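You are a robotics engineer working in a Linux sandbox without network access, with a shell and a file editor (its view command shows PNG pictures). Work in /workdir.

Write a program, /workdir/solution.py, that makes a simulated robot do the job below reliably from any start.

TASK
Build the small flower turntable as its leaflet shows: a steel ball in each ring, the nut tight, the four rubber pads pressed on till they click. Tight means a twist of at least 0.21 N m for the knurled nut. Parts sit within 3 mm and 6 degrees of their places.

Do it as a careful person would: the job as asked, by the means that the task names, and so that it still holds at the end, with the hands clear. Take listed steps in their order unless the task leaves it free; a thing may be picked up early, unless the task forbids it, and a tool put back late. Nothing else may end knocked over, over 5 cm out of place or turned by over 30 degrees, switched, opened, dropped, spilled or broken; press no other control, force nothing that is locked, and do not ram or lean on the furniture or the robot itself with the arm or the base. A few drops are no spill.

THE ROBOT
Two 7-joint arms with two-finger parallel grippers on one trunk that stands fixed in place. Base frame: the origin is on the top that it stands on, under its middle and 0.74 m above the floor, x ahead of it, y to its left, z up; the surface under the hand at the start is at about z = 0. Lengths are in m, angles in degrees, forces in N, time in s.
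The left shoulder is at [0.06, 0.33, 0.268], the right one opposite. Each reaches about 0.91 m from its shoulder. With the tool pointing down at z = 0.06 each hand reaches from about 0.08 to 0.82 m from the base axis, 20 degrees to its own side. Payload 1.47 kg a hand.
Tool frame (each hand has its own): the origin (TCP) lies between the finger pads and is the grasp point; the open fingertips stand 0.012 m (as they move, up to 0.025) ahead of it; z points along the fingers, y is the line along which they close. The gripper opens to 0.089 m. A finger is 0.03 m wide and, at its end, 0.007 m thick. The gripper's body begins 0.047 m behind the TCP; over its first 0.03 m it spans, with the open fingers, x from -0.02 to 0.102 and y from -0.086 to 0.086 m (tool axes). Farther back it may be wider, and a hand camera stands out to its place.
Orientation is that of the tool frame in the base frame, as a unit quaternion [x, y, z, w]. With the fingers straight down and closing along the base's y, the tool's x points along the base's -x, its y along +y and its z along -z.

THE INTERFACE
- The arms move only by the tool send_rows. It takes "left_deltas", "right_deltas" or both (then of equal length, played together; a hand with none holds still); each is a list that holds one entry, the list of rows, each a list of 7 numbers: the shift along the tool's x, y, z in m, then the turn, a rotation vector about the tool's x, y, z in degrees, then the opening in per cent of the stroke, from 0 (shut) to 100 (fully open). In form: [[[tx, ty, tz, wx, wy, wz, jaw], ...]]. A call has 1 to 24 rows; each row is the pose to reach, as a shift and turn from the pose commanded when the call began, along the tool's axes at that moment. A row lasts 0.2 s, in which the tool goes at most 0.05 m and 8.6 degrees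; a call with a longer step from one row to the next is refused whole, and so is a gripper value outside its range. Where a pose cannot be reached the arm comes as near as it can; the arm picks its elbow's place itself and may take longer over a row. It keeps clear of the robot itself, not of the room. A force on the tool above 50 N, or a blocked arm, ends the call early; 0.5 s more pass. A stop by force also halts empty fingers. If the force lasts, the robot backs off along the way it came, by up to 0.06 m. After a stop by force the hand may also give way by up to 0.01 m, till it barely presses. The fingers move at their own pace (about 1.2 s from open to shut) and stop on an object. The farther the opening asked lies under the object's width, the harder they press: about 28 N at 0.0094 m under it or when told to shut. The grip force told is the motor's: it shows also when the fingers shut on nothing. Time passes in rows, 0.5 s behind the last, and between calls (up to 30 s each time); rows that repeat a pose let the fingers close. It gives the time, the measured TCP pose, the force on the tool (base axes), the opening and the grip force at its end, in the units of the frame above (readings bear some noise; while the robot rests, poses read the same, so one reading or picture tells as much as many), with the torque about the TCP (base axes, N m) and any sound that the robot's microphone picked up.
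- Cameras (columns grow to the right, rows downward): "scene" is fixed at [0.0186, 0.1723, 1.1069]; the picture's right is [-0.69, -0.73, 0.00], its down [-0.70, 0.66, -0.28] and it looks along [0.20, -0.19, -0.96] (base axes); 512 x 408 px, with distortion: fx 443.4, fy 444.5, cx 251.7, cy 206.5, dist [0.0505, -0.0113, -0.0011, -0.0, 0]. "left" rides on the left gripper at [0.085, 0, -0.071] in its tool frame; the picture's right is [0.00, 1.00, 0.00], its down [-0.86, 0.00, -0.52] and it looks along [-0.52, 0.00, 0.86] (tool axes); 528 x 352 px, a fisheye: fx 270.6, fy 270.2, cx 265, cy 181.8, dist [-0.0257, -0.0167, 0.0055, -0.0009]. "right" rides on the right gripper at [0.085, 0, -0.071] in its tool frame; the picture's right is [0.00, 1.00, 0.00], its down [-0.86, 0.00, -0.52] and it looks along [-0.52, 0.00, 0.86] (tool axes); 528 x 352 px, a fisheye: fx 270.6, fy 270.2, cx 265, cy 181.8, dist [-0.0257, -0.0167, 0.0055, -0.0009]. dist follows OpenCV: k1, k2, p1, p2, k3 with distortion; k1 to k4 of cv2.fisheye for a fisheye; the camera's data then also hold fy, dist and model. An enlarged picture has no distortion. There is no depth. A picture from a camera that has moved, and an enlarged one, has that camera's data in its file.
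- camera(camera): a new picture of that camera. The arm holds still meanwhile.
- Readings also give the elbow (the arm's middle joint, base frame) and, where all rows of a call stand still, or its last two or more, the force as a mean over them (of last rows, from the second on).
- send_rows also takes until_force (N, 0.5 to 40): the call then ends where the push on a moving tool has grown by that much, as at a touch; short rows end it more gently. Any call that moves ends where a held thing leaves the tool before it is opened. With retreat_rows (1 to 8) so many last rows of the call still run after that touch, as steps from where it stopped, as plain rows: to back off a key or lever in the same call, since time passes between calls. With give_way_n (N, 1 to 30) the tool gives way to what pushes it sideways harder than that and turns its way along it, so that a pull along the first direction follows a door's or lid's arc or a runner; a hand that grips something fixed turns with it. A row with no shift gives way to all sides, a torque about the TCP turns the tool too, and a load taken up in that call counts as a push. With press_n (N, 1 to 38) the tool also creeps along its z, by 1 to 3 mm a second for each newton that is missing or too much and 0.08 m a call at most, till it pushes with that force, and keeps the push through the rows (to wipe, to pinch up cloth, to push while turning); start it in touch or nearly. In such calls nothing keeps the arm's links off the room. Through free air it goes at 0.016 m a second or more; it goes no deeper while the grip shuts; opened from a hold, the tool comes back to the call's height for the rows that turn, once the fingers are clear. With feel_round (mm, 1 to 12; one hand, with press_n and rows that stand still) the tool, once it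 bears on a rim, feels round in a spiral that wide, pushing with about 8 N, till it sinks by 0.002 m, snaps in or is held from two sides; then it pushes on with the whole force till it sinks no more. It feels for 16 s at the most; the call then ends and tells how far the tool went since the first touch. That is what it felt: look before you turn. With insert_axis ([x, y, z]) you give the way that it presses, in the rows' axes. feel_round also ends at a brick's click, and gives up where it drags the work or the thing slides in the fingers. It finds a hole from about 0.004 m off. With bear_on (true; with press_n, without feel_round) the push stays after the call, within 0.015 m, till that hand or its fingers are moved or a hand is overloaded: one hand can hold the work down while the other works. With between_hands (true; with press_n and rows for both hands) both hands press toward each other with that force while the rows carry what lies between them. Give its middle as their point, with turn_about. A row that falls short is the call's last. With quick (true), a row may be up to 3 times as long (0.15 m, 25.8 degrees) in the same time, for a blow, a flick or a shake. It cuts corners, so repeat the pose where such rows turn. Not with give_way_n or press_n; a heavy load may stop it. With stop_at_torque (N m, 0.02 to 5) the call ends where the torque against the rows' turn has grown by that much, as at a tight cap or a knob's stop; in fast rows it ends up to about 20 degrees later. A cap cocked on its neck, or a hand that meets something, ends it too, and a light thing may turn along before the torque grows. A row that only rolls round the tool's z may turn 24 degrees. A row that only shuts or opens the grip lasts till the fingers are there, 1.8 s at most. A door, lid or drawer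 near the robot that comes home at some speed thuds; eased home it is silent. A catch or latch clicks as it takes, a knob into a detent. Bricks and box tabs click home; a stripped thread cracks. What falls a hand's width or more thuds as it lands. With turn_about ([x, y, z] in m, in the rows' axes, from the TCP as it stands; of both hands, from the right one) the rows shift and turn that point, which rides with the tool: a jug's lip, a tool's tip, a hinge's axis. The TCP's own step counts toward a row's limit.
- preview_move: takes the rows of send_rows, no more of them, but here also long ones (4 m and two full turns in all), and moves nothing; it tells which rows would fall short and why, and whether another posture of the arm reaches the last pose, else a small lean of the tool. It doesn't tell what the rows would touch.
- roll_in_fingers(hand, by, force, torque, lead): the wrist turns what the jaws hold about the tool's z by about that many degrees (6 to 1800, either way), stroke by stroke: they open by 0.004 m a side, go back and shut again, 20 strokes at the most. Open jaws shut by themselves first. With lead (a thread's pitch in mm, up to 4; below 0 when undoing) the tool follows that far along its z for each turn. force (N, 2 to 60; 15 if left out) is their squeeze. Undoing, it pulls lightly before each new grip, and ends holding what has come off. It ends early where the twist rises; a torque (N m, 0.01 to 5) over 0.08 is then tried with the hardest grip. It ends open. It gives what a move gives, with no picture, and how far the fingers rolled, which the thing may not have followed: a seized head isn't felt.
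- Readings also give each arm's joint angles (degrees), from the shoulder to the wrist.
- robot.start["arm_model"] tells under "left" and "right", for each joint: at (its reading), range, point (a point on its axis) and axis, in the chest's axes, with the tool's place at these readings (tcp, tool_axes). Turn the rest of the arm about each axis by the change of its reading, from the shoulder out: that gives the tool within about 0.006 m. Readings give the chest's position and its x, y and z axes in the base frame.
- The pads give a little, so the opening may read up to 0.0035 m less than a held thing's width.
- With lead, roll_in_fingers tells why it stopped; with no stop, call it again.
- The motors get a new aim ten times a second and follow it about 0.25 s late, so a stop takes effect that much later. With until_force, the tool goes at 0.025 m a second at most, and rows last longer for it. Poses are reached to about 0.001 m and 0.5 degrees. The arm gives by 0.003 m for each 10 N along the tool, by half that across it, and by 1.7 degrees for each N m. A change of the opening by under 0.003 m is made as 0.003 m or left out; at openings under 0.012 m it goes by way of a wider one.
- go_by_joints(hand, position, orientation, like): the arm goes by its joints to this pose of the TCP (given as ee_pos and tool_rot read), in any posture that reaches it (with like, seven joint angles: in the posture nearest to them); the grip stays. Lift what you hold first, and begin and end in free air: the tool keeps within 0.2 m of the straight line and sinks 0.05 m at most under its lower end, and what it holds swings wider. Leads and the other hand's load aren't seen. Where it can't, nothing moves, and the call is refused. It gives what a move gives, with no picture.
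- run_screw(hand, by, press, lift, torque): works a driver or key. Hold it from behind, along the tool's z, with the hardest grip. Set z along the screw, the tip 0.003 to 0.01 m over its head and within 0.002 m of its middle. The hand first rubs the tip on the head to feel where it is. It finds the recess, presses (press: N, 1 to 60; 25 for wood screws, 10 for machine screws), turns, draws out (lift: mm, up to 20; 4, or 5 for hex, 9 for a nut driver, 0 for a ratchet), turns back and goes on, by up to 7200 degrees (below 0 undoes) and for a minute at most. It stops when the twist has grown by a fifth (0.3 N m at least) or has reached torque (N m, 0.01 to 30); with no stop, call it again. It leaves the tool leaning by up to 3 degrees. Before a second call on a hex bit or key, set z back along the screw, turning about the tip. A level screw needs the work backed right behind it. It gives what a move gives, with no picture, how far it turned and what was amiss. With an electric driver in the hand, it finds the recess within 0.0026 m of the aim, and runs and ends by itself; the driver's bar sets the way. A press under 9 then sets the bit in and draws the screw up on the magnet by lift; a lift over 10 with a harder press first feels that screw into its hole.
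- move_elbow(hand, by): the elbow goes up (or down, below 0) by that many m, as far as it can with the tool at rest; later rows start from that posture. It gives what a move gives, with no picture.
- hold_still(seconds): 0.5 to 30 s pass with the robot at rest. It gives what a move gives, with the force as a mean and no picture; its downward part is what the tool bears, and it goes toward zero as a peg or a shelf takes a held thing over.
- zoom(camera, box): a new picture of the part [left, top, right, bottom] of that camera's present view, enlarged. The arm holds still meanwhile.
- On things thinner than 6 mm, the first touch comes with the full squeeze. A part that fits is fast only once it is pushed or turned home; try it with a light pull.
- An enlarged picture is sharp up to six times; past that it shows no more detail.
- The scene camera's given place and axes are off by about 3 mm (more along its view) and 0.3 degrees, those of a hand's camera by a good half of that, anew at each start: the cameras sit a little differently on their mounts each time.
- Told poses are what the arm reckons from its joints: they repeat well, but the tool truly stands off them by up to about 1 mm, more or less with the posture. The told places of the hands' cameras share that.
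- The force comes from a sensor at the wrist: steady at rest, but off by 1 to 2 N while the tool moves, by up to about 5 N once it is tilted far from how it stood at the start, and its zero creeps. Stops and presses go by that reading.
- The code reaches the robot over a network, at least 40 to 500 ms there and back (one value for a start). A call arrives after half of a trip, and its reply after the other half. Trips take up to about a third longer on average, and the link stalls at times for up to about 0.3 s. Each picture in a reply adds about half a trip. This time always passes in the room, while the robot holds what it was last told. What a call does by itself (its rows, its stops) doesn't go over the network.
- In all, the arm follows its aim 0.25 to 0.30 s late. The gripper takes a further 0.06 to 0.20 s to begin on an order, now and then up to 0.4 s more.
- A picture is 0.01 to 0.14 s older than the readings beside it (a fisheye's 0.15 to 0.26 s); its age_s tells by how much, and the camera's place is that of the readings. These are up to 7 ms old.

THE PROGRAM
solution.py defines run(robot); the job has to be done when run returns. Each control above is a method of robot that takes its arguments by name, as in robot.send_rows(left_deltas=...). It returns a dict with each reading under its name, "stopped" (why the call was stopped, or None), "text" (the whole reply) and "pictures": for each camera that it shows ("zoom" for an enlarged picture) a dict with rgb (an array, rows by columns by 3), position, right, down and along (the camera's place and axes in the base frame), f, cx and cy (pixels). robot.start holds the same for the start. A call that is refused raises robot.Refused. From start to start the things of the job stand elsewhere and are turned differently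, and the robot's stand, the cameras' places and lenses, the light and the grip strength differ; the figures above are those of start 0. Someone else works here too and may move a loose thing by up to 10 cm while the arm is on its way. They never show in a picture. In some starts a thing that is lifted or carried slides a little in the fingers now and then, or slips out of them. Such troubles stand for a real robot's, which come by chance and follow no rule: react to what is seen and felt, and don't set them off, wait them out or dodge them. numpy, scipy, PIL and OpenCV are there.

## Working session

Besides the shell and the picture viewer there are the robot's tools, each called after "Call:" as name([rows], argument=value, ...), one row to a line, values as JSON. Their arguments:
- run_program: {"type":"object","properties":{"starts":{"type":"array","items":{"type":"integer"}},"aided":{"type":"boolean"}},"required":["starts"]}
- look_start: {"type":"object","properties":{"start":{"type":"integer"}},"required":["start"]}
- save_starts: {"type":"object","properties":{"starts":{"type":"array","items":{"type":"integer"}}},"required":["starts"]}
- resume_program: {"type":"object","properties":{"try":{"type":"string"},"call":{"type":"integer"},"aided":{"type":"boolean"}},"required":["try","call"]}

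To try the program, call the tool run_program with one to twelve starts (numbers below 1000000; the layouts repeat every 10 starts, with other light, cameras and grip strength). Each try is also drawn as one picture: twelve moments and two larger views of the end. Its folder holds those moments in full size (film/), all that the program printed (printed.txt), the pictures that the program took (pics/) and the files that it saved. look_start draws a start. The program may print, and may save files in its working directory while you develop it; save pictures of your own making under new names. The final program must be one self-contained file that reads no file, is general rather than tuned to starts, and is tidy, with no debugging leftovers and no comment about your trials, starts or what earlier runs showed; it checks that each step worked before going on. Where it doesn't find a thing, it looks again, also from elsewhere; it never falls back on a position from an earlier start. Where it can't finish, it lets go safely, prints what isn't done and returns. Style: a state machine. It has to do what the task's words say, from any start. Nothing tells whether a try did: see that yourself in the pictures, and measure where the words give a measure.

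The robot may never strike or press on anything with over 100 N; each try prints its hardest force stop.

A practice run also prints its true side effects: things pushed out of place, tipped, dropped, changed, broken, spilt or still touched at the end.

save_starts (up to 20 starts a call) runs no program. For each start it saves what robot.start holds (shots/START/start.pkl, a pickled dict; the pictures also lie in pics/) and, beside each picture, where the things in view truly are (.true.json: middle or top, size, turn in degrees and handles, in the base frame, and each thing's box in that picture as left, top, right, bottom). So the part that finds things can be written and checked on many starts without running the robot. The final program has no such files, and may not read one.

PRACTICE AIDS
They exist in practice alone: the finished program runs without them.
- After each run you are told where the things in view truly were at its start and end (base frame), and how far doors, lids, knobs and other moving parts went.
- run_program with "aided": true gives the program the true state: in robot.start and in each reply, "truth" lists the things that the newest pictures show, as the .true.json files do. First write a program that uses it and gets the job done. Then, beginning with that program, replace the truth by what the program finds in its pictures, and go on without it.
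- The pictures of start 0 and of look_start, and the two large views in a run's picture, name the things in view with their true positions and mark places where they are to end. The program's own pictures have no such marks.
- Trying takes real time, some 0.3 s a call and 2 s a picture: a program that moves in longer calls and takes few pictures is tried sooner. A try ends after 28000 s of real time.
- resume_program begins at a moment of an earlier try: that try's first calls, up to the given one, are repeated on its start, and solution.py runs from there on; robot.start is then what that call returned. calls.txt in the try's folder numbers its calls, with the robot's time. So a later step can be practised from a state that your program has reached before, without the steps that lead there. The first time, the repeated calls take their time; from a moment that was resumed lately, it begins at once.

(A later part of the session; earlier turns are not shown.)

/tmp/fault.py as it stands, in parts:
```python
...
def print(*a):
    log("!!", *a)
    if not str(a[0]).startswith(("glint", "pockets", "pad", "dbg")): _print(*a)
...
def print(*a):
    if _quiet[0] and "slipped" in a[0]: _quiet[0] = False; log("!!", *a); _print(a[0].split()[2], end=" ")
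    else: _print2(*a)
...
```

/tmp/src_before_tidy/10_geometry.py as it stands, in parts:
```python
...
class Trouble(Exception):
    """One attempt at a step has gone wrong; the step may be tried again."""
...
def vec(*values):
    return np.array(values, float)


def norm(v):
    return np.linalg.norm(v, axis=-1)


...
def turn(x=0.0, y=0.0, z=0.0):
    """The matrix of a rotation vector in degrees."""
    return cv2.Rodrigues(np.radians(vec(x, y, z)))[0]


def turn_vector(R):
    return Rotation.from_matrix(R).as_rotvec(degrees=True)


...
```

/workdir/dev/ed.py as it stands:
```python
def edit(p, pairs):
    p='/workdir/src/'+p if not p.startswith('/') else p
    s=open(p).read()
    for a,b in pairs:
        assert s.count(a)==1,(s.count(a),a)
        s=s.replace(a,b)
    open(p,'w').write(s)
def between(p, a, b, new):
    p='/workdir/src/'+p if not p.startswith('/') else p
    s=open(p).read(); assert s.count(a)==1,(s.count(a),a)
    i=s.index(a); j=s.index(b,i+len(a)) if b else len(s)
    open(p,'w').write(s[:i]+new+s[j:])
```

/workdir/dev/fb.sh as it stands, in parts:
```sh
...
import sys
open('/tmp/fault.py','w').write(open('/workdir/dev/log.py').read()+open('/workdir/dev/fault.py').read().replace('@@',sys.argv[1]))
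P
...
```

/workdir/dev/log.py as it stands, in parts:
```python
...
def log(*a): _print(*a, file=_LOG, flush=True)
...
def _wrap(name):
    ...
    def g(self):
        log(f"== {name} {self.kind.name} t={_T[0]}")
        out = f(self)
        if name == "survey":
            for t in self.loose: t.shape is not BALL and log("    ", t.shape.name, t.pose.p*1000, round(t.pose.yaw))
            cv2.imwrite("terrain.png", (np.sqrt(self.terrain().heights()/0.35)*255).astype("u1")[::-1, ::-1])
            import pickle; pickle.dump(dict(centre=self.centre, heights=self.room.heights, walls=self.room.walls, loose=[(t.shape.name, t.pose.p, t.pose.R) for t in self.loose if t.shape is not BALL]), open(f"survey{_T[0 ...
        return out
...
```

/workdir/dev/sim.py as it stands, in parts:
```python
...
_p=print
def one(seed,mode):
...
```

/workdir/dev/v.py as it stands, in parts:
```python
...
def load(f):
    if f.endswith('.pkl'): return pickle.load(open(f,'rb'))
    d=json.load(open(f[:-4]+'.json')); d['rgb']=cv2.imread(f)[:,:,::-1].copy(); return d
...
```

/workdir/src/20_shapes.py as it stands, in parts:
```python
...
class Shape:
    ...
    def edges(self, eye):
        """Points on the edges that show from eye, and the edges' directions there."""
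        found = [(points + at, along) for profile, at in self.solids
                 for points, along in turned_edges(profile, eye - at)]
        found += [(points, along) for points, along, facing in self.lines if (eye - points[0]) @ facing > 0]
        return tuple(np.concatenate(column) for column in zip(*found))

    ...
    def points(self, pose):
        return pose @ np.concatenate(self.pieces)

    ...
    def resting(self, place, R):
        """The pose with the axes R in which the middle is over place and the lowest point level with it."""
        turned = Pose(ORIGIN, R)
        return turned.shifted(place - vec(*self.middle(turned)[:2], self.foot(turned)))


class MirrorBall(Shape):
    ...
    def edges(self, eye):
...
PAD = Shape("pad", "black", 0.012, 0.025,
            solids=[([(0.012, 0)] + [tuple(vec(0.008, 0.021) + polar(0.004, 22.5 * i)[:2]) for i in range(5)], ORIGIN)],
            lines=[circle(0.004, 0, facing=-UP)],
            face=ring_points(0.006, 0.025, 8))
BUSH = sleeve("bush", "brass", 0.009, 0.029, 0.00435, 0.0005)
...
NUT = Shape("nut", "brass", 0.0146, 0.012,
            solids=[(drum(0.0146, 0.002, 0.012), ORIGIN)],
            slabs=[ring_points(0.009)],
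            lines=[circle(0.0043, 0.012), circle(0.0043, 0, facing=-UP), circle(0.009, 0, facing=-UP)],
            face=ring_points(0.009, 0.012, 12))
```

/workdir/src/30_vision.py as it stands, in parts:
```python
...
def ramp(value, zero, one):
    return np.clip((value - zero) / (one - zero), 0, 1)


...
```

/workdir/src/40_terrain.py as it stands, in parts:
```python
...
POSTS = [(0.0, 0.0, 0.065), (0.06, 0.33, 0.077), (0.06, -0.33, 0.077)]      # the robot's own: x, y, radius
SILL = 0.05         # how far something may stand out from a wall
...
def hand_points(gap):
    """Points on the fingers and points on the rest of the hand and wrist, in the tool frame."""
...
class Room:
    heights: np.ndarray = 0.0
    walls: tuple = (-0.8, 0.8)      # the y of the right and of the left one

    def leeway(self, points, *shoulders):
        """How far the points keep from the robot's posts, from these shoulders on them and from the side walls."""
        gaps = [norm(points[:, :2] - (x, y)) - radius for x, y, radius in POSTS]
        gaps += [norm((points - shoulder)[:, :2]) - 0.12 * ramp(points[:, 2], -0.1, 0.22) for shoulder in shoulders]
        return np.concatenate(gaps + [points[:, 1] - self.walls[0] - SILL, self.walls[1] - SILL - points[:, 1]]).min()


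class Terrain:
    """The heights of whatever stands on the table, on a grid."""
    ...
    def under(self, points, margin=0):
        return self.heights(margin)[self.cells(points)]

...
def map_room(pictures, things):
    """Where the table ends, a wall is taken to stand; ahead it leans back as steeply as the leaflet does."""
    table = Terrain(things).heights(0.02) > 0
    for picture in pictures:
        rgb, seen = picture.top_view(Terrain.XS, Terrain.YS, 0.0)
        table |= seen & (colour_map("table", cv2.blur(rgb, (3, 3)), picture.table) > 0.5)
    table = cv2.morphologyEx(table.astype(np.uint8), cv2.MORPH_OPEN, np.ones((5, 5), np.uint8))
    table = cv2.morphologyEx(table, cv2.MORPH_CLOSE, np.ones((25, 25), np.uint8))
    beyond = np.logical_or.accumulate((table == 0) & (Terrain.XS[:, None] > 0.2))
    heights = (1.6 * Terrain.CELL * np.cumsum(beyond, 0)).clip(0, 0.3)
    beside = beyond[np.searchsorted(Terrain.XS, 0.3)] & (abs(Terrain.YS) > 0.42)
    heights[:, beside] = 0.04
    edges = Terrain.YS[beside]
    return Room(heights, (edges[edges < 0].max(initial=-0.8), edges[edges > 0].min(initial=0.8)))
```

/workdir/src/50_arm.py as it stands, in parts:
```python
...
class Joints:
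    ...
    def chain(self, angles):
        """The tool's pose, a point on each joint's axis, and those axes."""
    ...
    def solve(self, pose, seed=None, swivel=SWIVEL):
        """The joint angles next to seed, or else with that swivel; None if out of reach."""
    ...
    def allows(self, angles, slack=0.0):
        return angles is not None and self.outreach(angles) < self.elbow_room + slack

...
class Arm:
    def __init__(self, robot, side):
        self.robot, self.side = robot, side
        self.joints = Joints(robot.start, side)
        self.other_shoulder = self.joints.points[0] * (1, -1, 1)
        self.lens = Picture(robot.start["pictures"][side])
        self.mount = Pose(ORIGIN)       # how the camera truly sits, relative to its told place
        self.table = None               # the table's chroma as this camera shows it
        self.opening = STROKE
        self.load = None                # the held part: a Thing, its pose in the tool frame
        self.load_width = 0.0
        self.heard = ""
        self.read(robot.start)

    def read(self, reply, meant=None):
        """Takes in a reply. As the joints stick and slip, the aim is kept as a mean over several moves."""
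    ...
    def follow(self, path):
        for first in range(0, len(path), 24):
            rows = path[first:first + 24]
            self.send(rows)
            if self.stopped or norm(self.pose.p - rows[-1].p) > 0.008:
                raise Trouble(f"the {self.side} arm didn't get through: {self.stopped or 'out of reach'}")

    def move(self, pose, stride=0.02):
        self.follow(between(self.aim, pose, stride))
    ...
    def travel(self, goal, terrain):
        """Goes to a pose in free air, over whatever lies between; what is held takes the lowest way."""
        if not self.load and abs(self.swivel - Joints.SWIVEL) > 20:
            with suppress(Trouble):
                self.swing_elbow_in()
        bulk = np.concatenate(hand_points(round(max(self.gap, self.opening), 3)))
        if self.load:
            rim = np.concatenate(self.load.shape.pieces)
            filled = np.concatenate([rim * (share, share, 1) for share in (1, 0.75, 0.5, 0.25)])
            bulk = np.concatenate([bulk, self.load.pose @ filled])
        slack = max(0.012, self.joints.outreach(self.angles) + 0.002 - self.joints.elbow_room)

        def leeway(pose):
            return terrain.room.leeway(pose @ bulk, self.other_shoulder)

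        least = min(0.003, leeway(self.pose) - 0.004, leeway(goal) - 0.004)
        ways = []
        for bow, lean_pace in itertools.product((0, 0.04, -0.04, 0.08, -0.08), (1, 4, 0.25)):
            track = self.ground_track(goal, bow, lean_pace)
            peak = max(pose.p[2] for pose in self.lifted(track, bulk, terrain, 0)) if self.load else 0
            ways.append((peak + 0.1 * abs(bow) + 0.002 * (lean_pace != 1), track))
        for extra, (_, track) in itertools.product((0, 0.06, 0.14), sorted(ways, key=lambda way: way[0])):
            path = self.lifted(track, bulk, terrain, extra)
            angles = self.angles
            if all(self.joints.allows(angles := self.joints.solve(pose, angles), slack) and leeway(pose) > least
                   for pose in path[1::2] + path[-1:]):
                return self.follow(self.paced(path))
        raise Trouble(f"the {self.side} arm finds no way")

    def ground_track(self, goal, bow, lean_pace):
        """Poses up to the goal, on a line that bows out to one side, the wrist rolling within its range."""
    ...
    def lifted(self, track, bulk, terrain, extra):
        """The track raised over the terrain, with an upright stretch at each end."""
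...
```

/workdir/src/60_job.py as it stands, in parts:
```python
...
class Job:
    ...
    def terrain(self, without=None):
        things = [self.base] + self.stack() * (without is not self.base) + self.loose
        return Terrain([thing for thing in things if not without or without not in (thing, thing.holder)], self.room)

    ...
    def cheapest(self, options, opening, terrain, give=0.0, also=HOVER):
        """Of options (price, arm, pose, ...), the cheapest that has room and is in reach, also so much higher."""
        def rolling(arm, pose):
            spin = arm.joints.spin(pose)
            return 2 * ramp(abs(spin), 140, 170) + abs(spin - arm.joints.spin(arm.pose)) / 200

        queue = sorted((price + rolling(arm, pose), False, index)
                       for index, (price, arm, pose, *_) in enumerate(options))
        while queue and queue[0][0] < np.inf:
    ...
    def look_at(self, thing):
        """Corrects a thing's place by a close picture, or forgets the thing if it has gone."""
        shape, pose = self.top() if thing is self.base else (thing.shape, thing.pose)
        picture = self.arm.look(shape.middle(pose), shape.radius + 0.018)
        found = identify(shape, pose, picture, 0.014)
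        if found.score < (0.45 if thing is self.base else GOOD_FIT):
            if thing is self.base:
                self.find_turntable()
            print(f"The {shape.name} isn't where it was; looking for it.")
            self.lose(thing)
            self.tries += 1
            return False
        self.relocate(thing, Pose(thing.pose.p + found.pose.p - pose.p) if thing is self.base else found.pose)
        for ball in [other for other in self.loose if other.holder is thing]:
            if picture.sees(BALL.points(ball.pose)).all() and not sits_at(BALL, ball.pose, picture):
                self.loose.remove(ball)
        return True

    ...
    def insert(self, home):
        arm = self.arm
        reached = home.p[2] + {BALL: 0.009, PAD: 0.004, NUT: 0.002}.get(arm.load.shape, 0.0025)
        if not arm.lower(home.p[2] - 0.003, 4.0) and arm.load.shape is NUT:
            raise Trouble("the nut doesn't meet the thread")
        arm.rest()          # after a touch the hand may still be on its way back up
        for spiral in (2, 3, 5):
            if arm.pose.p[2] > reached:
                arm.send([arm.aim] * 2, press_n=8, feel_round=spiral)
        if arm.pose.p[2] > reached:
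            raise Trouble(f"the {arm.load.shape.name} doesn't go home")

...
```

```bash
cd /workdir; python3 - <<'P'
exec(open('dev/ed.py').read())
edit('40_terrain.py',[
('''    walls: tuple = (-0.8, 0.8)      # the y of the right and of the left one

    def leeway(self, points, *shoulders):
        """How far the points keep from the robot's posts, from these shoulders on them and from the side walls."""
        gaps = [norm(points[:, :2] - (x, y)) - radius for x, y, radius in POSTS]
        gaps += [norm((points - shoulder)[:, :2]) - 0.12 * ramp(points[:, 2], -0.1, 0.22) for shoulder in shoulders]
        return np.concatenate(gaps + [points[:, 1] - self.walls[0] - SILL, self.walls[1] - SILL - points[:, 1]]).min()
''','''    walls: tuple = (-0.8, 0.8)      # the y of the right and of the left one
    front: float = 0.9              # the x of the wall ahead

    def leeway(self, points, *shoulders):
        """How far the points keep from the robot's posts, from these shoulders on them and from the walls."""
        gaps = [norm(points[:, :2] - (x, y)) - radius for x, y, radius in POSTS]
        gaps += [norm((points - shoulder)[:, :2]) - 0.12 * ramp(points[:, 2], -0.1, 0.22) for shoulder in shoulders]
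        gaps += [points[:, 1] - self.walls[0] - SILL, self.walls[1] - SILL - points[:, 1]]
        return min(np.concatenate(gaps).min(), self.front - 0.02 - points[:, 0].max())
'''),
('''    """Where the table ends, a wall is taken to stand; ahead it leans back as steeply as the leaflet does."""
''','''    """Where the table ends, a wall is taken to stand. What stands before the wall ahead leans as the leaflet does."""
'''),
('''    return Room(heights, (edges[edges < 0].max(initial=-0.8), edges[edges > 0].min(initial=0.8)))
''','''    walls = edges[edges < 0].max(initial=-0.8), edges[edges > 0].min(initial=0.8)
    return Room(heights, walls, Terrain.XS[0] + Terrain.CELL * np.quantile((~beyond[:, ~beside]).sum(0), 0.65))
'''),
])
edit('/workdir/dev/log.py',[('log("    walls", self.room.walls)','log("    walls", vec(*self.room.walls), self.room.front)'),("walls=self.room.walls,","walls=self.room.walls, front=self.room.front,")])
P
cat dev/sim.py; awk 'length>120' src/*.py
```

```text
# kinematic harness: tests planning only.  usage: sim.py first last [mode]
exec(open('/workdir/dev/v.py').read())
import traceback, collections
SURVEYS={}
for f in sorted(glob.glob('/workdir/runs/*/survey[23][0-9].pkl')):
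    SURVEYS[int(f.split('start')[1].split('/')[0])%10]=f
SHAPES={s.name:s for s in (BUSH,CAGE,DISC,TRAY,NUT,WASHER,PAD,BALL)}
class Robot:
    class Refused(Exception): pass
    def __init__(s,layout): s.start=load(f'/workdir/shots/{17 if layout==7 else layout}/start.pkl')
def reply(arm,pose,q,gap,stopped=None,heard=None):
    k=arm.side
    return {k+'_ee_pos':pose.p.tolist(),k+'_tool_rot':Rotation.from_matrix(pose.R).as_quat().tolist(),k+'_finger_gap':gap,k+'_joint angles':q.tolist(),'stopped':stopped,'heard':heard}
def fake_call(arm,control,**k):
    job=arm.job; J=arm.joints; gap=arm.opening
    if arm.load: gap=arm.load_width
    elif sys._getframe(3).f_code.co_name=='close_on': gap=sys._getframe(3).f_locals['width']
    job.stat['calls']+=1
    if control=='hold_still': return reply(arm,arm.pose,arm.angles,gap)
    if control=='go_by_joints':
        q=vec(*k['like']); return reply(arm,Pose(vec(*k['position']),Rotation.from_quat(k['orientation']).as_matrix()),q,gap)
    if control=='roll_in_fingers':
        return reply(arm,arm.pose.shifted(-UP*0.007),arm.angles,0.042,'torque asked for')
    rows=k[arm.side+'_deltas'][0]; q=arm.angles; pose=arm.aim; assert 0<len(rows)<=24,len(rows)
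    poses=[arm.aim@Pose(vec(*r[:3]),turn(*r[3:6])) for r in rows]
    for a,b in zip([pose]+poses,poses): assert norm(a.p-b.p)<=0.05 and norm(turn_vector(b.R@a.R.T))<=8.6
    stopped=None
    if 'until_force' in k and poses[-1].p[2]<pose.p[2]-0.002:
        f=sys._getframe(3)
        if f.f_code.co_name=='lower': f=f.f_back
        name=f.f_code.co_name
        back={'calibrate':0.005,'insert':0.003,'press':0.004 if k['until_force']<5 else 0.018,'set_down':0.008}.get(name)
        if name=='pick' and f.f_locals['drop'] is not None: back=0.004
        if back: poses=between(pose,poses[-1].shifted(UP*back),0.005); stopped='touch'
    lim=J.limits; J.limits=lim+np.outer((7,7,7,1.5,7,7,5),(-1,1))
    for p in poses:
        n=J.solve(p,q)
        if n is None: job.notes.append(f'IK {arm.side} {sys._getframe(3).f_code.co_name} {p.p} {q.round()}'); stopped='blocked'; break
        q,pose=n,p
        job.stat['out']=max(job.stat['out'],J.outreach(q)-J.elbow_room)
    J.limits=lim
    return reply(arm,pose,q,gap,stopped,'snap')
Arm.call=fake_call
class FakePicture:
    def sees(s,p): return np.ones(len(p),bool)
Arm.look=lambda *a: FakePicture()
def fit(shape,pose,*a,**k): return Fit(Pose(pose.p.copy(),pose.R),1.0,Pose(ORIGIN))
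locate=identify=fit
def sits_at(shape,pose,pic,doubt=False):
    job=CUR[0]
    if shape is BALL and pose.p[2]<0.015: return not any(norm(pose.p-job.tray_pose()@POCKETS[i])<0.01 for i in job.taken)
    return any(norm(job.seat(shape,i).p-pose.p)<0.002 for i in job.mounted[shape])
CUR=[None]
class SimJob(Job):
    def __init__(s,layout,seed,mode):
        Job.__init__(s,Robot(layout)); s.notes=[]; s.stat=collections.Counter(out=-1); s.taken=set(); CUR[0]=s
        for a in s.arms: a.job=s
        s.layout,s.rng,s.mode=layout,np.random.default_rng(seed),mode
    def tray_pose(s): return next(t.pose for t in s.loose if t.shape is TRAY)
    def forget(s,thing):
        if thing.holder: s.taken.add(int(np.argmin(norm(thing.holder.pose@POCKETS-thing.pose.p))))
        Job.forget(s,thing)
    def survey(s):
        s.take(None)
        if s.base: return State.CALIBRATE
        d=load(SURVEYS[s.layout]); s.room=Room(d['heights'],d['walls']); s.base=Thing(BASE,Pose(d['centre']))
        for n,p,R in d['loose']: s.add(SHAPES[n],Pose(p,R))
        for arm,wall in zip(s.arms,s.room.walls):
            arm.joints.elbow_room=max(0.45,abs(wall)-0.035)
            k=arm.joints.sense; arm.pose=arm.aim=Pose(vec(0.30,-0.33*k,0.52),tool_axes(-90*k)); arm.angles=arm.joints.solve(arm.pose)
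        s.what=''
        if s.mode!='none':
            things=[t for t in s.loose if t.shape is not BALL]+[s.base]*2
            for _ in range(300):
                t=things[s.rng.integers(len(things))]
                if s.mode not in ('move',t.shape.name): continue
                sh=polar(s.rng.uniform(0.07,0.1),s.rng.uniform(0,360)); pts=t.pose@np.r_[t.shape.edges(UP)[0],t.shape.face]+sh
                if s.terrain(t).under(pts,0.012).max()==0 and s.room.leeway(pts)>0.0 and t.pose.p[0]+sh[0]>0.1:
                    s.relocate(t,t.pose.shifted(sh)); s.what=f'{t.shape.name}->{t.pose.p[:2].round(3)}'; break
        return State.CALIBRATE
    def slide(s):
        s.notes.append(f'slide {s.part.shape.name} {s.space(s.part):.3f}'); r=Job.slide(s); s.notes[-1]+=f'>{s.space(s.part):.3f}'; return r
_p=print
def one(seed,mode):
    global print
    L=sorted(SURVEYS)[seed%len(SURVEYS)]; job=SimJob(L,seed,mode); t=time.time()
    print=lambda m: job.notes.append(f'[{job.kind.name}] {m}')
    try: job.run()
    except Exception: job.notes.append(traceback.format_exc()[-400:])
    print=_p
    notes=[f'{n}x{c}' if c>1 else n for n,c in collections.Counter(job.notes).items() if 'is built' not in n]
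    print(seed,f'L{L}',job.what,'OK' if not job.undone() else 'FAIL',f"{time.time()-t:.0f}s out{job.stat['out']:.3f}",'; '.join(n[:110] if 'Error' not in n else n for n in notes[:5] if 'Not done' not in n),flush=True)
    return job
if sys.argv[0].endswith('sim.py'):
    for seed in range(int(sys.argv[1]),int(sys.argv[2])): one(seed,sys.argv[3])
```

```bash
cd /workdir; python3 - <<'P'
exec(open('dev/ed.py').read())
edit('50_arm.py',[
('''        self.heard = ""
        self.read(robot.start)
''','''        self.heard = ""
        self.barred = []                # goals that the arm didn't get through to
        self.read(robot.start)
'''),
('''> 0.008:
                raise Trouble(f"the {self.side} arm didn't get through: {self.stopped or 'out of reach'}")
''','''> 0.008:
                self.barred.append(path[-1])
                raise Trouble(f"the {self.side} arm didn't get through: {self.stopped or 'out of reach'}")
'''),
])
edit('60_job.py',[
('''        def rolling(arm, pose):
            spin = arm.joints.spin(pose)
            return 2 * ramp(abs(spin), 140, 170) + abs(spin - arm.joints.spin(arm.pose)) / 200

        queue = sorted((price + rolling(arm, pose), False, index)
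''','''        def effort(arm, pose):
            spin = arm.joints.spin(pose)
            barred = any(norm((goal.p - pose.p)[:2]) < 0.04 and norm(turn_vector(goal.R @ pose.R.T)) < 40
                         for goal in arm.barred)
            return 2 * ramp(abs(spin), 140, 170) + abs(spin - arm.joints.spin(arm.pose)) / 200 + 50 * barred

        queue = sorted((price + effort(arm, pose), False, index)
'''),
('''        self.tries += 1
        arm = self.arm
        if arm and arm.load:
            with''','''        arm = self.arm
        self.tries += 4 if arm and "passed its limit" in arm.stopped else 1
        if arm and arm.load:
            with'''),
])
edit('/workdir/dev/sim.py',[("s.room=Room(d['heights'],d['walls'])","s.room=Room(d['heights'],d['walls'],np.quantile(Terrain.XS[(d['heights'][:,(Terrain.YS>d['walls'][0])&(Terrain.YS<d['walls'][1])]>0).argmax(0)],0.65))"),
("""        if s.mode!='none':
""","""        if s.mode=='flip':
            for shape in (BUSH,NUT,PAD):
                t=next(t for t in s.loose if t.shape is shape)
                for _ in range(300):
                    q=vec(s.rng.uniform(0.15,0.6),s.rng.uniform(-0.42,0.45),0)
                    if s.terrain(t).under(q,0.03)==0 and s.room.leeway(q[None])>0.08: break
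                flip=shape is not BUSH and s.rng.random()<0.5
                t.pose=shape.resting(q,turn(z=s.rng.uniform(0,360))@turn(y=180 if flip else 90)); s.what+=f" {shape.name}{q[:2].round(2)}{'F' if flip else 'L'}"
        elif s.mode!='none':
"""),
("""        job.stat['out']=max(""","""        job.stat['front']=max(job.stat['front'],(pose@hand_points(0.04)[1])[:,0].max()-job.room.front,J.chain(q)[1][4:,0].max()+0.07-job.room.front)
        job.stat['out']=max("""),
("Counter(out=-1)","Counter(out=-1,front=-1)"),
("""out{job.stat['out']:.3f}",""","""out{job.stat['out']:.3f} front{job.stat['front']:.3f}","""),
])
P
(python3 dev/sim.py 0 10 none > /tmp/s1.txt 2>&1 &  python3 dev/sim.py 0 10 flip > /tmp/s2.txt 2>&1; wait); cat /tmp/s1.txt /tmp/s2.txt
```

```text
0 L0  OK 21s out-0.001 front-0.088 slide ball block -0.079>-0.039; slide disc -0.016>0.013
1 L1  OK 20s out-0.081 front-0.193 slide disc -0.047>0.009
2 L2  OK 16s out-0.078 front-0.135 
3 L3  OK 17s out0.007 front-0.104 slide disc -0.058>0.009
4 L4  OK 17s out-0.087 front-0.203 
5 L5  OK 16s out-0.082 front-0.173 
6 L6  OK 16s out-0.079 front-0.155 
7 L7  OK 16s out-0.081 front-0.160 slide cage -0.057>0.012
8 L8  OK 19s out-0.007 front-0.132 [disc] APPROACH: the right arm finds no way.x2; slide disc -0.007>0.010
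9 L9  OK 15s out0.001 front-0.183 
0 L0  bush[0.39 0.39]L nut[ 0.39 -0.16]F pad[ 0.33 -0.3 ]L OK 27s out0.007 front-0.097 slide ball block -0.079>-0.051; [ball] APPROACH: the right arm finds no way.; slide disc -0.016>0.013
1 L1  bush[0.38 0.41]L nut[ 0.39 -0.13]L pad[ 0.35 -0.3 ]F FAIL 4s out-0.075 front-0.195 IK left move [0.3725 0.3969 0.0632] [ -41.  -23.   37.  172.  -21.   11. -111.]; [bush] PICK: the left arm didn't get through: blocked.; IK left travel [0.4214 0.3826 0.1263] [-52. -40.  71. 168.  48.  10.  14.]; [bush] SET_DOWN: the left arm didn't get through: blocked.; IK left lower [0.4179 0.3788 0.1205] [-52. -39.  72. 168.  48.   8.  14.]
2 L2  bush[ 0.52 -0.34]L nut[ 0.48 -0.26]F pad[0.45 0.07]F FAIL 15s out-0.043 front-0.081 IK right pick [ 0.3704 -0.2719  0.0415] [ -42.  -21.   67.  170.  -14.    8. -101.]; [nut] PICK: the fingers didn't get down beside the nut.x11; IK right pick [ 0.3704 -0.2719  0.0415] [ -43.  -22.   68.  170.  -13.    8. -102.]x7; IK right pick [ 0.3704 -0.2719  0.0368] [-43. -17.  61. 168. -38.   9. -84.]x3
3 L3  bush[0.48 0.41]L nut[ 0.41 -0.01]L pad[0.49 0.34]F OK 26s out0.000 front-0.041 [cage] APPROACH: the right arm finds no way.; slide disc -0.058>0.009; IK left travel [0.5247 0.4144 0.1243] [-94.   4.  85. 144.  68.  11. -91.]; [pad] SET_DOWN: the left arm didn't get through: blocked.; IK left lower [0.4489 0.404  0.0295] [ -76.   15.   48.  155.  125.   39. -174.]
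4 L4  bush[ 0.59 -0.35]L nut[0.23 0.34]L pad[0.32 0.42]L FAIL 16s out-0.087 front-0.104 [nut] SET_DOWN: the left arm finds no way.; Traceback (most recent call last):
  File "/workdir/dev/sim.py", line 97, in one
    try: job.run()
         ~~~~~~~^^
  File "<string>", line 1876, in run
  File "<string>", line 1523, in search
  File "<string>", line 1305, in sweep
  File "<string>", line 1332, in pick_out
  File "<string>", line 453, in match
AttributeError: 'FakePicture' object has no attribute 'top_view'

5 L5  bush[0.51 0.28]L nut[0.59 0.36]L pad[0.18 0.06]F OK 20s out-0.048 front-0.110 
6 L6  bush[ 0.39 -0.12]L nut[ 0.53 -0.41]L pad[ 0.5  -0.38]F OK 21s out-0.079 front-0.072 
7 L7  bush[0.43 0.36]L nut[ 0.25 -0.16]L pad[0.51 0.12]L OK 20s out-0.071 front-0.089 slide cage -0.057>0.017
8 L8  bush[ 0.35 -0.1 ]L nut[0.42 0.11]L pad[ 0.3  -0.34]F FAIL 18s out-0.023 front-0.100 [disc] APPROACH: the right arm finds no way.x2; slide disc -0.007>0.010; IK left travel [ 0.4184 -0.0586  0.1365] [ -5.   9.  50. 137.  -5.   9.  -8.]; [nut] SET_DOWN: the left arm didn't get through: blocked.; IK left lower [ 0.4263 -0.0559  0.1326] [ -4.  10.  48. 137.  -7.   8.  -7.]
9 L9  bush[0.47 0.38]L nut[ 0.56 -0.4 ]F pad[0.52 0.44]L FAIL 20s out0.005 front-0.071 [cage] APPROACH: the right arm finds no way.; [pad] SET_DOWN: the left arm finds no way.; Traceback (most recent call last):
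  File "/workdir/dev/sim.py", line 97, in one
    try: job.run()
         ~~~~~~~^^
  File "<string>", line 1876, in run
  File "<string>", line 1523, in search
  File "<string>", line 1305, in sweep
  File "<string>", line 1332, in pick_out
  File "<string>", line 453, in match
AttributeError: 'FakePicture' object has no attribute 'top_view'
```

```bash
cd /workdir; python3 - <<'P'
exec(open('dev/ed.py').read())
edit('50_arm.py',[
('''        self.barred = []                # goals that the arm didn't get through to
''','''        self.barred = []                # goals that the arm didn't get to, each with a price for trying again
'''),
('''                self.barred.append(path[-1])
''','''                self.barred.append((path[-1], 50))
'''),
('''        raise Trouble(f"the {self.side} arm finds no way")
''','''        self.barred.append((goal, 10))
        raise Trouble(f"the {self.side} arm finds no way")
'''),
])
edit('60_job.py',[
('''            barred = any(norm((goal.p - pose.p)[:2]) < 0.04 and norm(turn_vector(goal.R @ pose.R.T)) < 40
                         for goal in arm.barred)
            return 2 * ramp(abs(spin), 140, 170) + abs(spin - arm.joints.spin(arm.pose)) / 200 + 50 * barred
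''','''            again = sum(price for goal, price in arm.barred
                        if norm((goal.p - pose.p)[:2]) < 0.04 and norm(turn_vector(goal.R @ pose.R.T)) < 40)
            return 2 * ramp(abs(spin), 140, 170) + abs(spin - arm.joints.spin(arm.pose)) / 200 + again
'''),
])
edit('/workdir/dev/sim.py',[("""        n=J.solve(p,q)
""","""        n=lenient(J,p,q)
"""),("def fake_call(","""import inspect as _i, textwrap as _t
_src=open('/workdir/src/50_arm.py').read(); _src=_src[_src.index('    def solve('):_src.index('    def allows(')]
exec(_t.dedent(_src).replace('def solve','def lenient').replace('=SWIVEL','=-25').replace('within and abs(q[5]) > 8 and q[3] > 25','(q[3]<self.limits[3,1]+2 and abs(q[6])<175)'))
def fake_call(""")])
P
(python3 dev/sim.py 0 10 flip > /tmp/s1.txt 2>&1 &  python3 dev/sim.py 10 20 flip > /tmp/s2.txt 2>&1; wait); cat /tmp/s1.txt /tmp/s2.txt | grep -v "^  " | cut -c1-420
```

```text
0 L0  bush[0.39 0.39]L nut[ 0.39 -0.16]F pad[ 0.33 -0.3 ]L OK 26s out0.002 front-0.097 slide ball block -0.079>-0.051; [ball] APPROACH: the right arm finds no way.; slide disc -0.016>0.013
1 L1  bush[0.38 0.41]L nut[ 0.39 -0.13]L pad[ 0.35 -0.3 ]F OK 25s out-0.081 front-0.099 [bush] SET_DOWN: the left arm finds no way.; slide disc -0.047>0.009
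2 L2  bush[ 0.52 -0.34]L nut[ 0.48 -0.26]F pad[0.45 0.07]F OK 20s out-0.043 front-0.081 
3 L3  bush[0.48 0.41]L nut[ 0.41 -0.01]L pad[0.49 0.34]F OK 24s out0.000 front-0.041 [cage] APPROACH: the right arm finds no way.; slide disc -0.058>0.009; IK left travel [0.5089 0.384  0.0584] [ -81.   20.   63.  146.  133.   26. -175.]; [pad] SET_DOWN: the left arm didn't get through: blocked.
4 L4  bush[ 0.59 -0.35]L nut[0.23 0.34]L pad[0.32 0.42]L FAIL 15s out-0.087 front-0.104 [nut] SET_DOWN: the left arm finds no way.; Traceback (most recent call last):
AttributeError: 'FakePicture' object has no attribute 'top_view'

5 L5  bush[0.51 0.28]L nut[0.59 0.36]L pad[0.18 0.06]F OK 19s out-0.048 front-0.110 
6 L6  bush[ 0.39 -0.12]L nut[ 0.53 -0.41]L pad[ 0.5  -0.38]F OK 19s out-0.079 front-0.072 
7 L7  bush[0.43 0.36]L nut[ 0.25 -0.16]L pad[0.51 0.12]L OK 19s out-0.071 front-0.089 slide cage -0.057>0.017
8 L8  bush[ 0.35 -0.1 ]L nut[0.42 0.11]L pad[ 0.3  -0.34]F OK 23s out0.000 front-0.100 [disc] APPROACH: the right arm finds no way.x2; slide disc -0.007>0.010; [pad] APPROACH: the right arm finds no way.
9 L9  bush[0.47 0.38]L nut[ 0.56 -0.4 ]F pad[0.52 0.44]L OK 15s out0.005 front-0.071 [cage] APPROACH: the right arm finds no way.; [pad] SET_DOWN: the left arm finds no way.
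10 L0  bush[ 0.58 -0.24]L nut[0.58 0.3 ]F pad[0.49 0.3 ]L OK 28s out-0.003 front-0.029 slide ball block -0.079>-0.039; slide disc -0.016>0.013; [pad] SET_DOWN: the left arm finds no way.; [pad] INSPECT: the left arm finds no way.x2
11 L1  bush[ 0.42 -0.4 ]L nut[ 0.57 -0.36]F pad[0.38 0.16]F OK 23s out0.004 front-0.072 slide disc -0.047>0.009
12 L2  bush[0.26 0.4 ]L nut[ 0.54 -0.42]L pad[0.58 0.38]L FAIL 2s out-0.085 front-0.341 Traceback (most recent call last):
AttributeError: 'FakePicture' object has no attribute 'top_view'

13 L3  bush[0.54 0.32]L nut[ 0.52 -0.35]F pad[ 0.37 -0.2 ]L OK 24s out0.000 front-0.095 [cage] APPROACH: the right arm finds no way.; slide disc -0.058>0.009
14 L4  bush[0.47 0.33]L nut[0.4  0.24]L pad[ 0.54 -0.28]F OK 28s out-0.011 front-0.088 [nut] SET_DOWN: the right arm finds no way.; [nut] INSPECT: the right arm finds no way.x2
15 L5  bush[ 0.47 -0.12]L nut[ 0.57 -0.4 ]L pad[0.25 0.04]L OK 19s out-0.072 front-0.071 
16 L6  bush[0.54 0.32]L nut[ 0.46 -0.29]L pad[0.59 0.16]F FAIL 5s out-0.078 front-0.176 [bush] SET_DOWN: the left arm finds no way.; Traceback (most recent call last):
AttributeError: 'FakePicture' object has no attribute 'top_view'

17 L7  bush[ 0.48 -0.41]L nut[ 0.42 -0.35]L pad[0.17 0.07]L OK 18s out-0.055 front-0.160 slide cage -0.057>0.012
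18 L8  bush[ 0.28 -0.35]L nut[0.4  0.14]L pad[0.55 0.41]F OK 23s out-0.026 front-0.055 [bush] SET_DOWN: the right arm finds no way.; [disc] APPROACH: the right arm finds no way.x2; slide disc -0.007>0.010; [pad] INSPECT: the left arm finds no way.x2
19 L9  bush[0.34 0.39]L nut[ 0.39 -0.15]L pad[ 0.35 -0.06]L OK 17s out-0.004 front-0.107 [cage] APPROACH: the right arm finds no way.; [pad] SET_DOWN: the left arm finds no way.
```

```bash
cd /workdir; cat > /tmp/t.py <<'P'
import sys; sys.argv=['x']
exec(open('/workdir/dev/sim.py').read())
_tr=Arm.travel
def tr(self,goal,terrain):
    try: return _tr(self,goal,terrain)
    except Trouble as e:
        if 'no way' in str(e):
            J=self.joints
            _p('  NOWAY',sys._getframe(2).f_code.co_name,self.side,'from',self.pose.p.round(3),self.angles.round(),'spin',round(J.spin(self.pose)),'to',goal.p.round(3),None if J.solve(goal) is None else J.solve(goal).round(),'spin',round(J.spin(goal)))
            q=self.angles
            bulk=np.concatenate(hand_points(0.04))
            path=self.lifted(self.ground_track(goal,0,1),bulk,terrain,0)
            for i,p in enumerate(path):
                n=J.solve(p,q)
                if n is None or not J.allows(n,0.012): _p('     at',i,len(path),p.p.round(3),q.round(),'out' if n is not None else 'ik'); break
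                if terrain.room.leeway(p@bulk,self.other_shoulder)<0.003: _p('     leeway',i,len(path),p.p.round(3)); break
                q=n
        raise
Arm.travel=tr
for seed in map(int,os.environ['S'].split()): one(seed,'flip')
P
(S="1 4 10 14" python3 /tmp/t.py > /tmp/s1.txt 2>&1 & S="16 18 19 9" python3 /tmp/t.py > /tmp/s2.txt 2>&1; wait); cat /tmp/s1.txt /tmp/s2.txt | grep -E "NOWAY|   at|leeway|^[0-9]" | cut -c1-230; python3 - <<'P'
import pickle,numpy as np
d=pickle.load(open('/workdir/shots/0/start.pkl','rb')); print(d['arm_model']['left']['range'])
P
```

```text
  NOWAY set_down left from [0.372 0.397 0.045] [ -66.  -19.   60.  171.  -33.    2. -100.] spin 140 to [0.431 0.384 0.052] [ -5.   9.  20. 154. -93.  56. 158.] spin -52
     at 0 53 [0.372 0.397 0.045] [ -66.  -19.   60.  171.  -33.    2. -100.] ik
1 L1  bush[0.38 0.41]L nut[ 0.39 -0.13]L pad[ 0.35 -0.3 ]F OK 17s out-0.081 front-0.099 [bush] SET_DOWN: the left arm finds no way.; slide disc -0.047>0.009
  NOWAY set_down left from [0.239 0.331 0.048] [-14. -20.  27. 168.  -1.  51. -24.] spin 36 to [0.294 0.225 0.046] [ -10.   23.   15.  131.   17.   79. -164.] spin 136
     at 13 46 [0.254 0.303 0.057] [  3. -40.  13. 181.   7.  41. -60.] ik
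  NOWAY set_down left from [0.239 0.331 0.116] [-11. -34.  23. 164.   2.  69. -30.] spin 36 to [0.369 0.291 0.046] [  6.   1.  31. 166. -94.  55. 164.] spin -47
     at 18 46 [0.29  0.315 0.06 ] [ -8. -39.  19. 181.  22.  33. -19.] ik
4 L4  bush[ 0.59 -0.35]L nut[0.23 0.34]L pad[0.32 0.42]L FAIL 11s out-0.087 front-0.104 [nut] SET_DOWN: the left arm finds no way.; Traceback (most recent call last):
  NOWAY set_down left from [0.497 0.31  0.045] [-130.  -43.  117.  116.   54.   76.   10.] spin -55 to [0.509 0.37  0.05 ] [  -8.   13.   17.  147. -118.   48.  157.] spin -35
     at 34 46 [0.506 0.356 0.058] [-93. -48. 113. 144.  75.  10.   3.] ik
  NOWAY hover left from [0.505 0.34  0.24 ] [-137.   24.  149.  164.   43.  -28.  -41.] spin 1 to [0.261 0.117 0.21 ] [  8. -42.  33. 150.  23.  69. -20.] spin -2
     at 7 38 [0.469 0.307 0.21 ] [-146.   25.  165.  165.   59.  -20.  -51.] ik
  NOWAY hover left from [0.505 0.34  0.24 ] [-137.   24.  149.  164.   43.  -28.  -41.] spin 1 to [0.261 0.117 0.21 ] [  8. -42.  33. 150.  23.  69. -65.] spin 43
     at 8 38 [0.462 0.301 0.21 ] [-149.   29.  163.  167.   52.  -12.  -53.] ik
  NOWAY park left from [0.505 0.34  0.24 ] [-137.   24.  149.  164.   43.  -28.  -41.] spin 1 to [0.33 0.22 0.4 ] [ -7. -36.  18. 119.  11.  96. -15.] spin 1
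     at 5 32 [0.486 0.327 0.24 ] [-150.   25.  166.  162.   60.  -19.  -54.] ik
10 L0  bush[ 0.58 -0.24]L nut[0.58 0.3 ]F pad[0.49 0.3 ]L OK 18s out-0.003 front-0.029 slide ball block -0.079>-0.039; slide disc -0.016>0.013; [pad] SET_DOWN: the left arm finds no way.; [pad] INSPECT: the left arm finds no way.x
  NOWAY set_down right from [0.384 0.246 0.048] [ 50.  50.  25.  80. -52.  59. -72.] spin -108 to [0.343 0.245 0.046] [  20.   48.   45.  107.   93.   12. -146.] spin -36
     at 39 46 [0.347 0.246 0.058] [  7.  57.  55. 111.  -6.   8. -66.] ik
  NOWAY hover right from [0.353 0.247 0.24 ] [ 88.  17. -28. 126. -14. -18.  20.] spin 3 to [ 0.369 -0.048  0.16 ] [  8.  -6.  33. 134.   4.  51.  -6.] spin -3
     at 9 35 [0.356 0.181 0.187] [ 72.  11. -15. 132. -20.  -9.  21.] ik
  NOWAY hover right from [0.353 0.247 0.24 ] [ 88.  17. -28. 126. -14. -18.  20.] spin 3 to [ 0.369 -0.048  0.16 ] [  8.  -6.  33. 134.   4.  51.  39.] spin 42
     at 8 35 [0.356 0.19  0.197] [108.  15. -47. 132.  -3.  -8.  18.] ik
  NOWAY park right from [0.353 0.247 0.24 ] [ 88.  17. -28. 126. -14. -18.  20.] spin 3 to [ 0.33 -0.22  0.4 ] [ -7. -36.  18. 119.  11.  96. -10.] spin 3
     at 9 54 [0.349 0.182 0.24 ] [ 96.   7. -37. 134. -13.  -9.  16.] ik
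14 L4  bush[0.47 0.33]L nut[0.4  0.24]L pad[ 0.54 -0.28]F OK 20s out-0.011 front-0.088 [nut] SET_DOWN: the right arm finds no way.; [nut] INSPECT: the right arm finds no way.x2
  NOWAY set_down left from [0.534 0.32  0.045] [  -7.   14.    5.  141.  -35.   10. -132.] spin 163 to [0.524 0.32  0.052] [-11.  36.  14. 157.   5. -68.  -9.] spin -1
     leeway 26 47 [0.528 0.32  0.058]
  NOWAY set_down left from [0.534 0.32  0.113] [ -13.    3.   14.  141.  -18.   20. -147.] spin 163 to [0.524 0.26  0.052] [ -4.  38.  21. 154.  19. -69. -11.] spin -9
     at 40 47 [0.525 0.267 0.058] [ -17.   12.   23.  140.  148.   17. -165.] ik
16 L6  bush[0.54 0.32]L nut[ 0.46 -0.29]L pad[0.59 0.16]F FAIL 4s out-0.078 front-0.176 [bush] SET_DOWN: the left arm finds no way.; Traceback (most recent call last):
  NOWAY set_down right from [ 0.289 -0.35   0.045] [-18.  -5.  12. 156.   3.  53.   2.] spin 6 to [ 0.443 -0.274  0.052] [  -1.    4.   24.  160. -127.   46.  163.] spin 28
     at 25 46 [ 0.372 -0.309  0.065] [-14. -20.  26. 174.   9.   8.  17.] ik
  NOWAY line_up right from [0.24  0.126 0.16 ] [ 17.  14.  55. 118. -14.  54. 138.] spin 128 to [0.282 0.354 0.086] [ 57.  82.  82.  28. -80.  93.  -4.] spin -18
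     at 39 43 [0.282 0.354 0.108] [ 56.  72.  54.  36. -50.  86.  -1.] ik
  NOWAY line_up right from [0.24  0.126 0.16 ] [ 17.  14.  55. 118. -14.  54. 138.] spin 128 to [0.282 0.354 0.086] [ 57.  82.  82.  28. -80.  93.  -4.] spin -18
     at 39 43 [0.282 0.354 0.108] [ 56.  72.  54.  36. -50.  86.  -1.] ik
  NOWAY hover left from [ 0.376 -0.083  0.24 ] [ 49.  70.  74.  37. -92. 150. 148.] spin -133 to [0.24  0.126 0.21 ] [  9. -49.  34. 153.  26.  72. 114.] spin -139
     at 6 32 [ 0.357 -0.053  0.217] [ 32.  69.  86.  60. -79. 147. 168.] ik
  NOWAY hover left from [ 0.376 -0.083  0.24 ] [ 49.  70.  74.  37. -92. 150. 148.] spin -133 to [0.24  0.126 0.21 ] [  9. -49.  34. 153.  26.  72.  69.] spin -94
     at 7 32 [ 0.352 -0.046  0.21 ] [ 25.  68.  89.  72. -78. 143. 169.] ik
18 L8  bush[ 0.28 -0.35]L nut[0.4  0.14]L pad[0.55 0.41]F OK 17s out-0.026 front-0.055 [bush] SET_DOWN: the right arm finds no way.; [disc] APPROACH: the right arm finds no way.x2; slide disc -0.007>0.010; [pad] INSPECT: the left 
  NOWAY line_up right from [0.246 0.072 0.16 ] [ 20.  -0.  45. 129.   0.  51. -85.] spin -85 to [ 0.147 -0.117  0.09 ] [  26.  -52.   51.  171.   46.   58. -168.] spin -135
     at 25 28 [ 0.147 -0.117  0.108] [  44.  -42.   28.  170.   24.   51. -150.] out
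  NOWAY set_down left from [ 0.344 -0.076  0.045] [ 24.  43.  46. 101. -45.  76. -14.] spin 48 to [ 0.383 -0.125  0.05 ] [  10.   33.   35.  123.   91.   30. -147.] spin 45
     at 37 46 [ 0.376 -0.117  0.058] [-19.  55.  61. 129. -44.   9. -34.] ik
19 L9  bush[0.34 0.39]L nut[ 0.39 -0.15]L pad[ 0.35 -0.06]L OK 15s out-0.004 front-0.107 [cage] APPROACH: the right arm finds no way.; [pad] SET_DOWN: the left arm finds no way.
  NOWAY line_up right from [0.246 0.072 0.16 ] [ 20.  -0.  45. 129.   0.  51. -85.] spin -85 to [ 0.147 -0.117  0.09 ] [  26.  -52.   51.  171.   46.   58. -168.] spin -135
     at 25 28 [ 0.147 -0.117  0.108] [  44.  -42.   28.  170.   24.   51. -150.] out
  NOWAY set_down left from [0.521 0.443 0.044] [-138.  -38.  117.  124.   60.   54.   54.] spin -100 to [0.474 0.41  0.05 ] [ -8.  14.  17. 147. -98.  55. 155.] spin -49
     at 36 40 [0.477 0.412 0.057] [-89. -63. 113. 150.  43.   9.  57.] ik
9 L9  bush[0.47 0.38]L nut[ 0.56 -0.4 ]F pad[0.52 0.44]L OK 15s out0.005 front-0.071 [cage] APPROACH: the right arm finds no way.; [pad] SET_DOWN: the left arm finds no way.
[[-175.0, 175.0], [-116.0, 118.0], [-175.0, 175.0], [-3.0, 181.0], [-175.0, 175.0], [-95.0, 178.0], [-175.0, 175.0]]
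```

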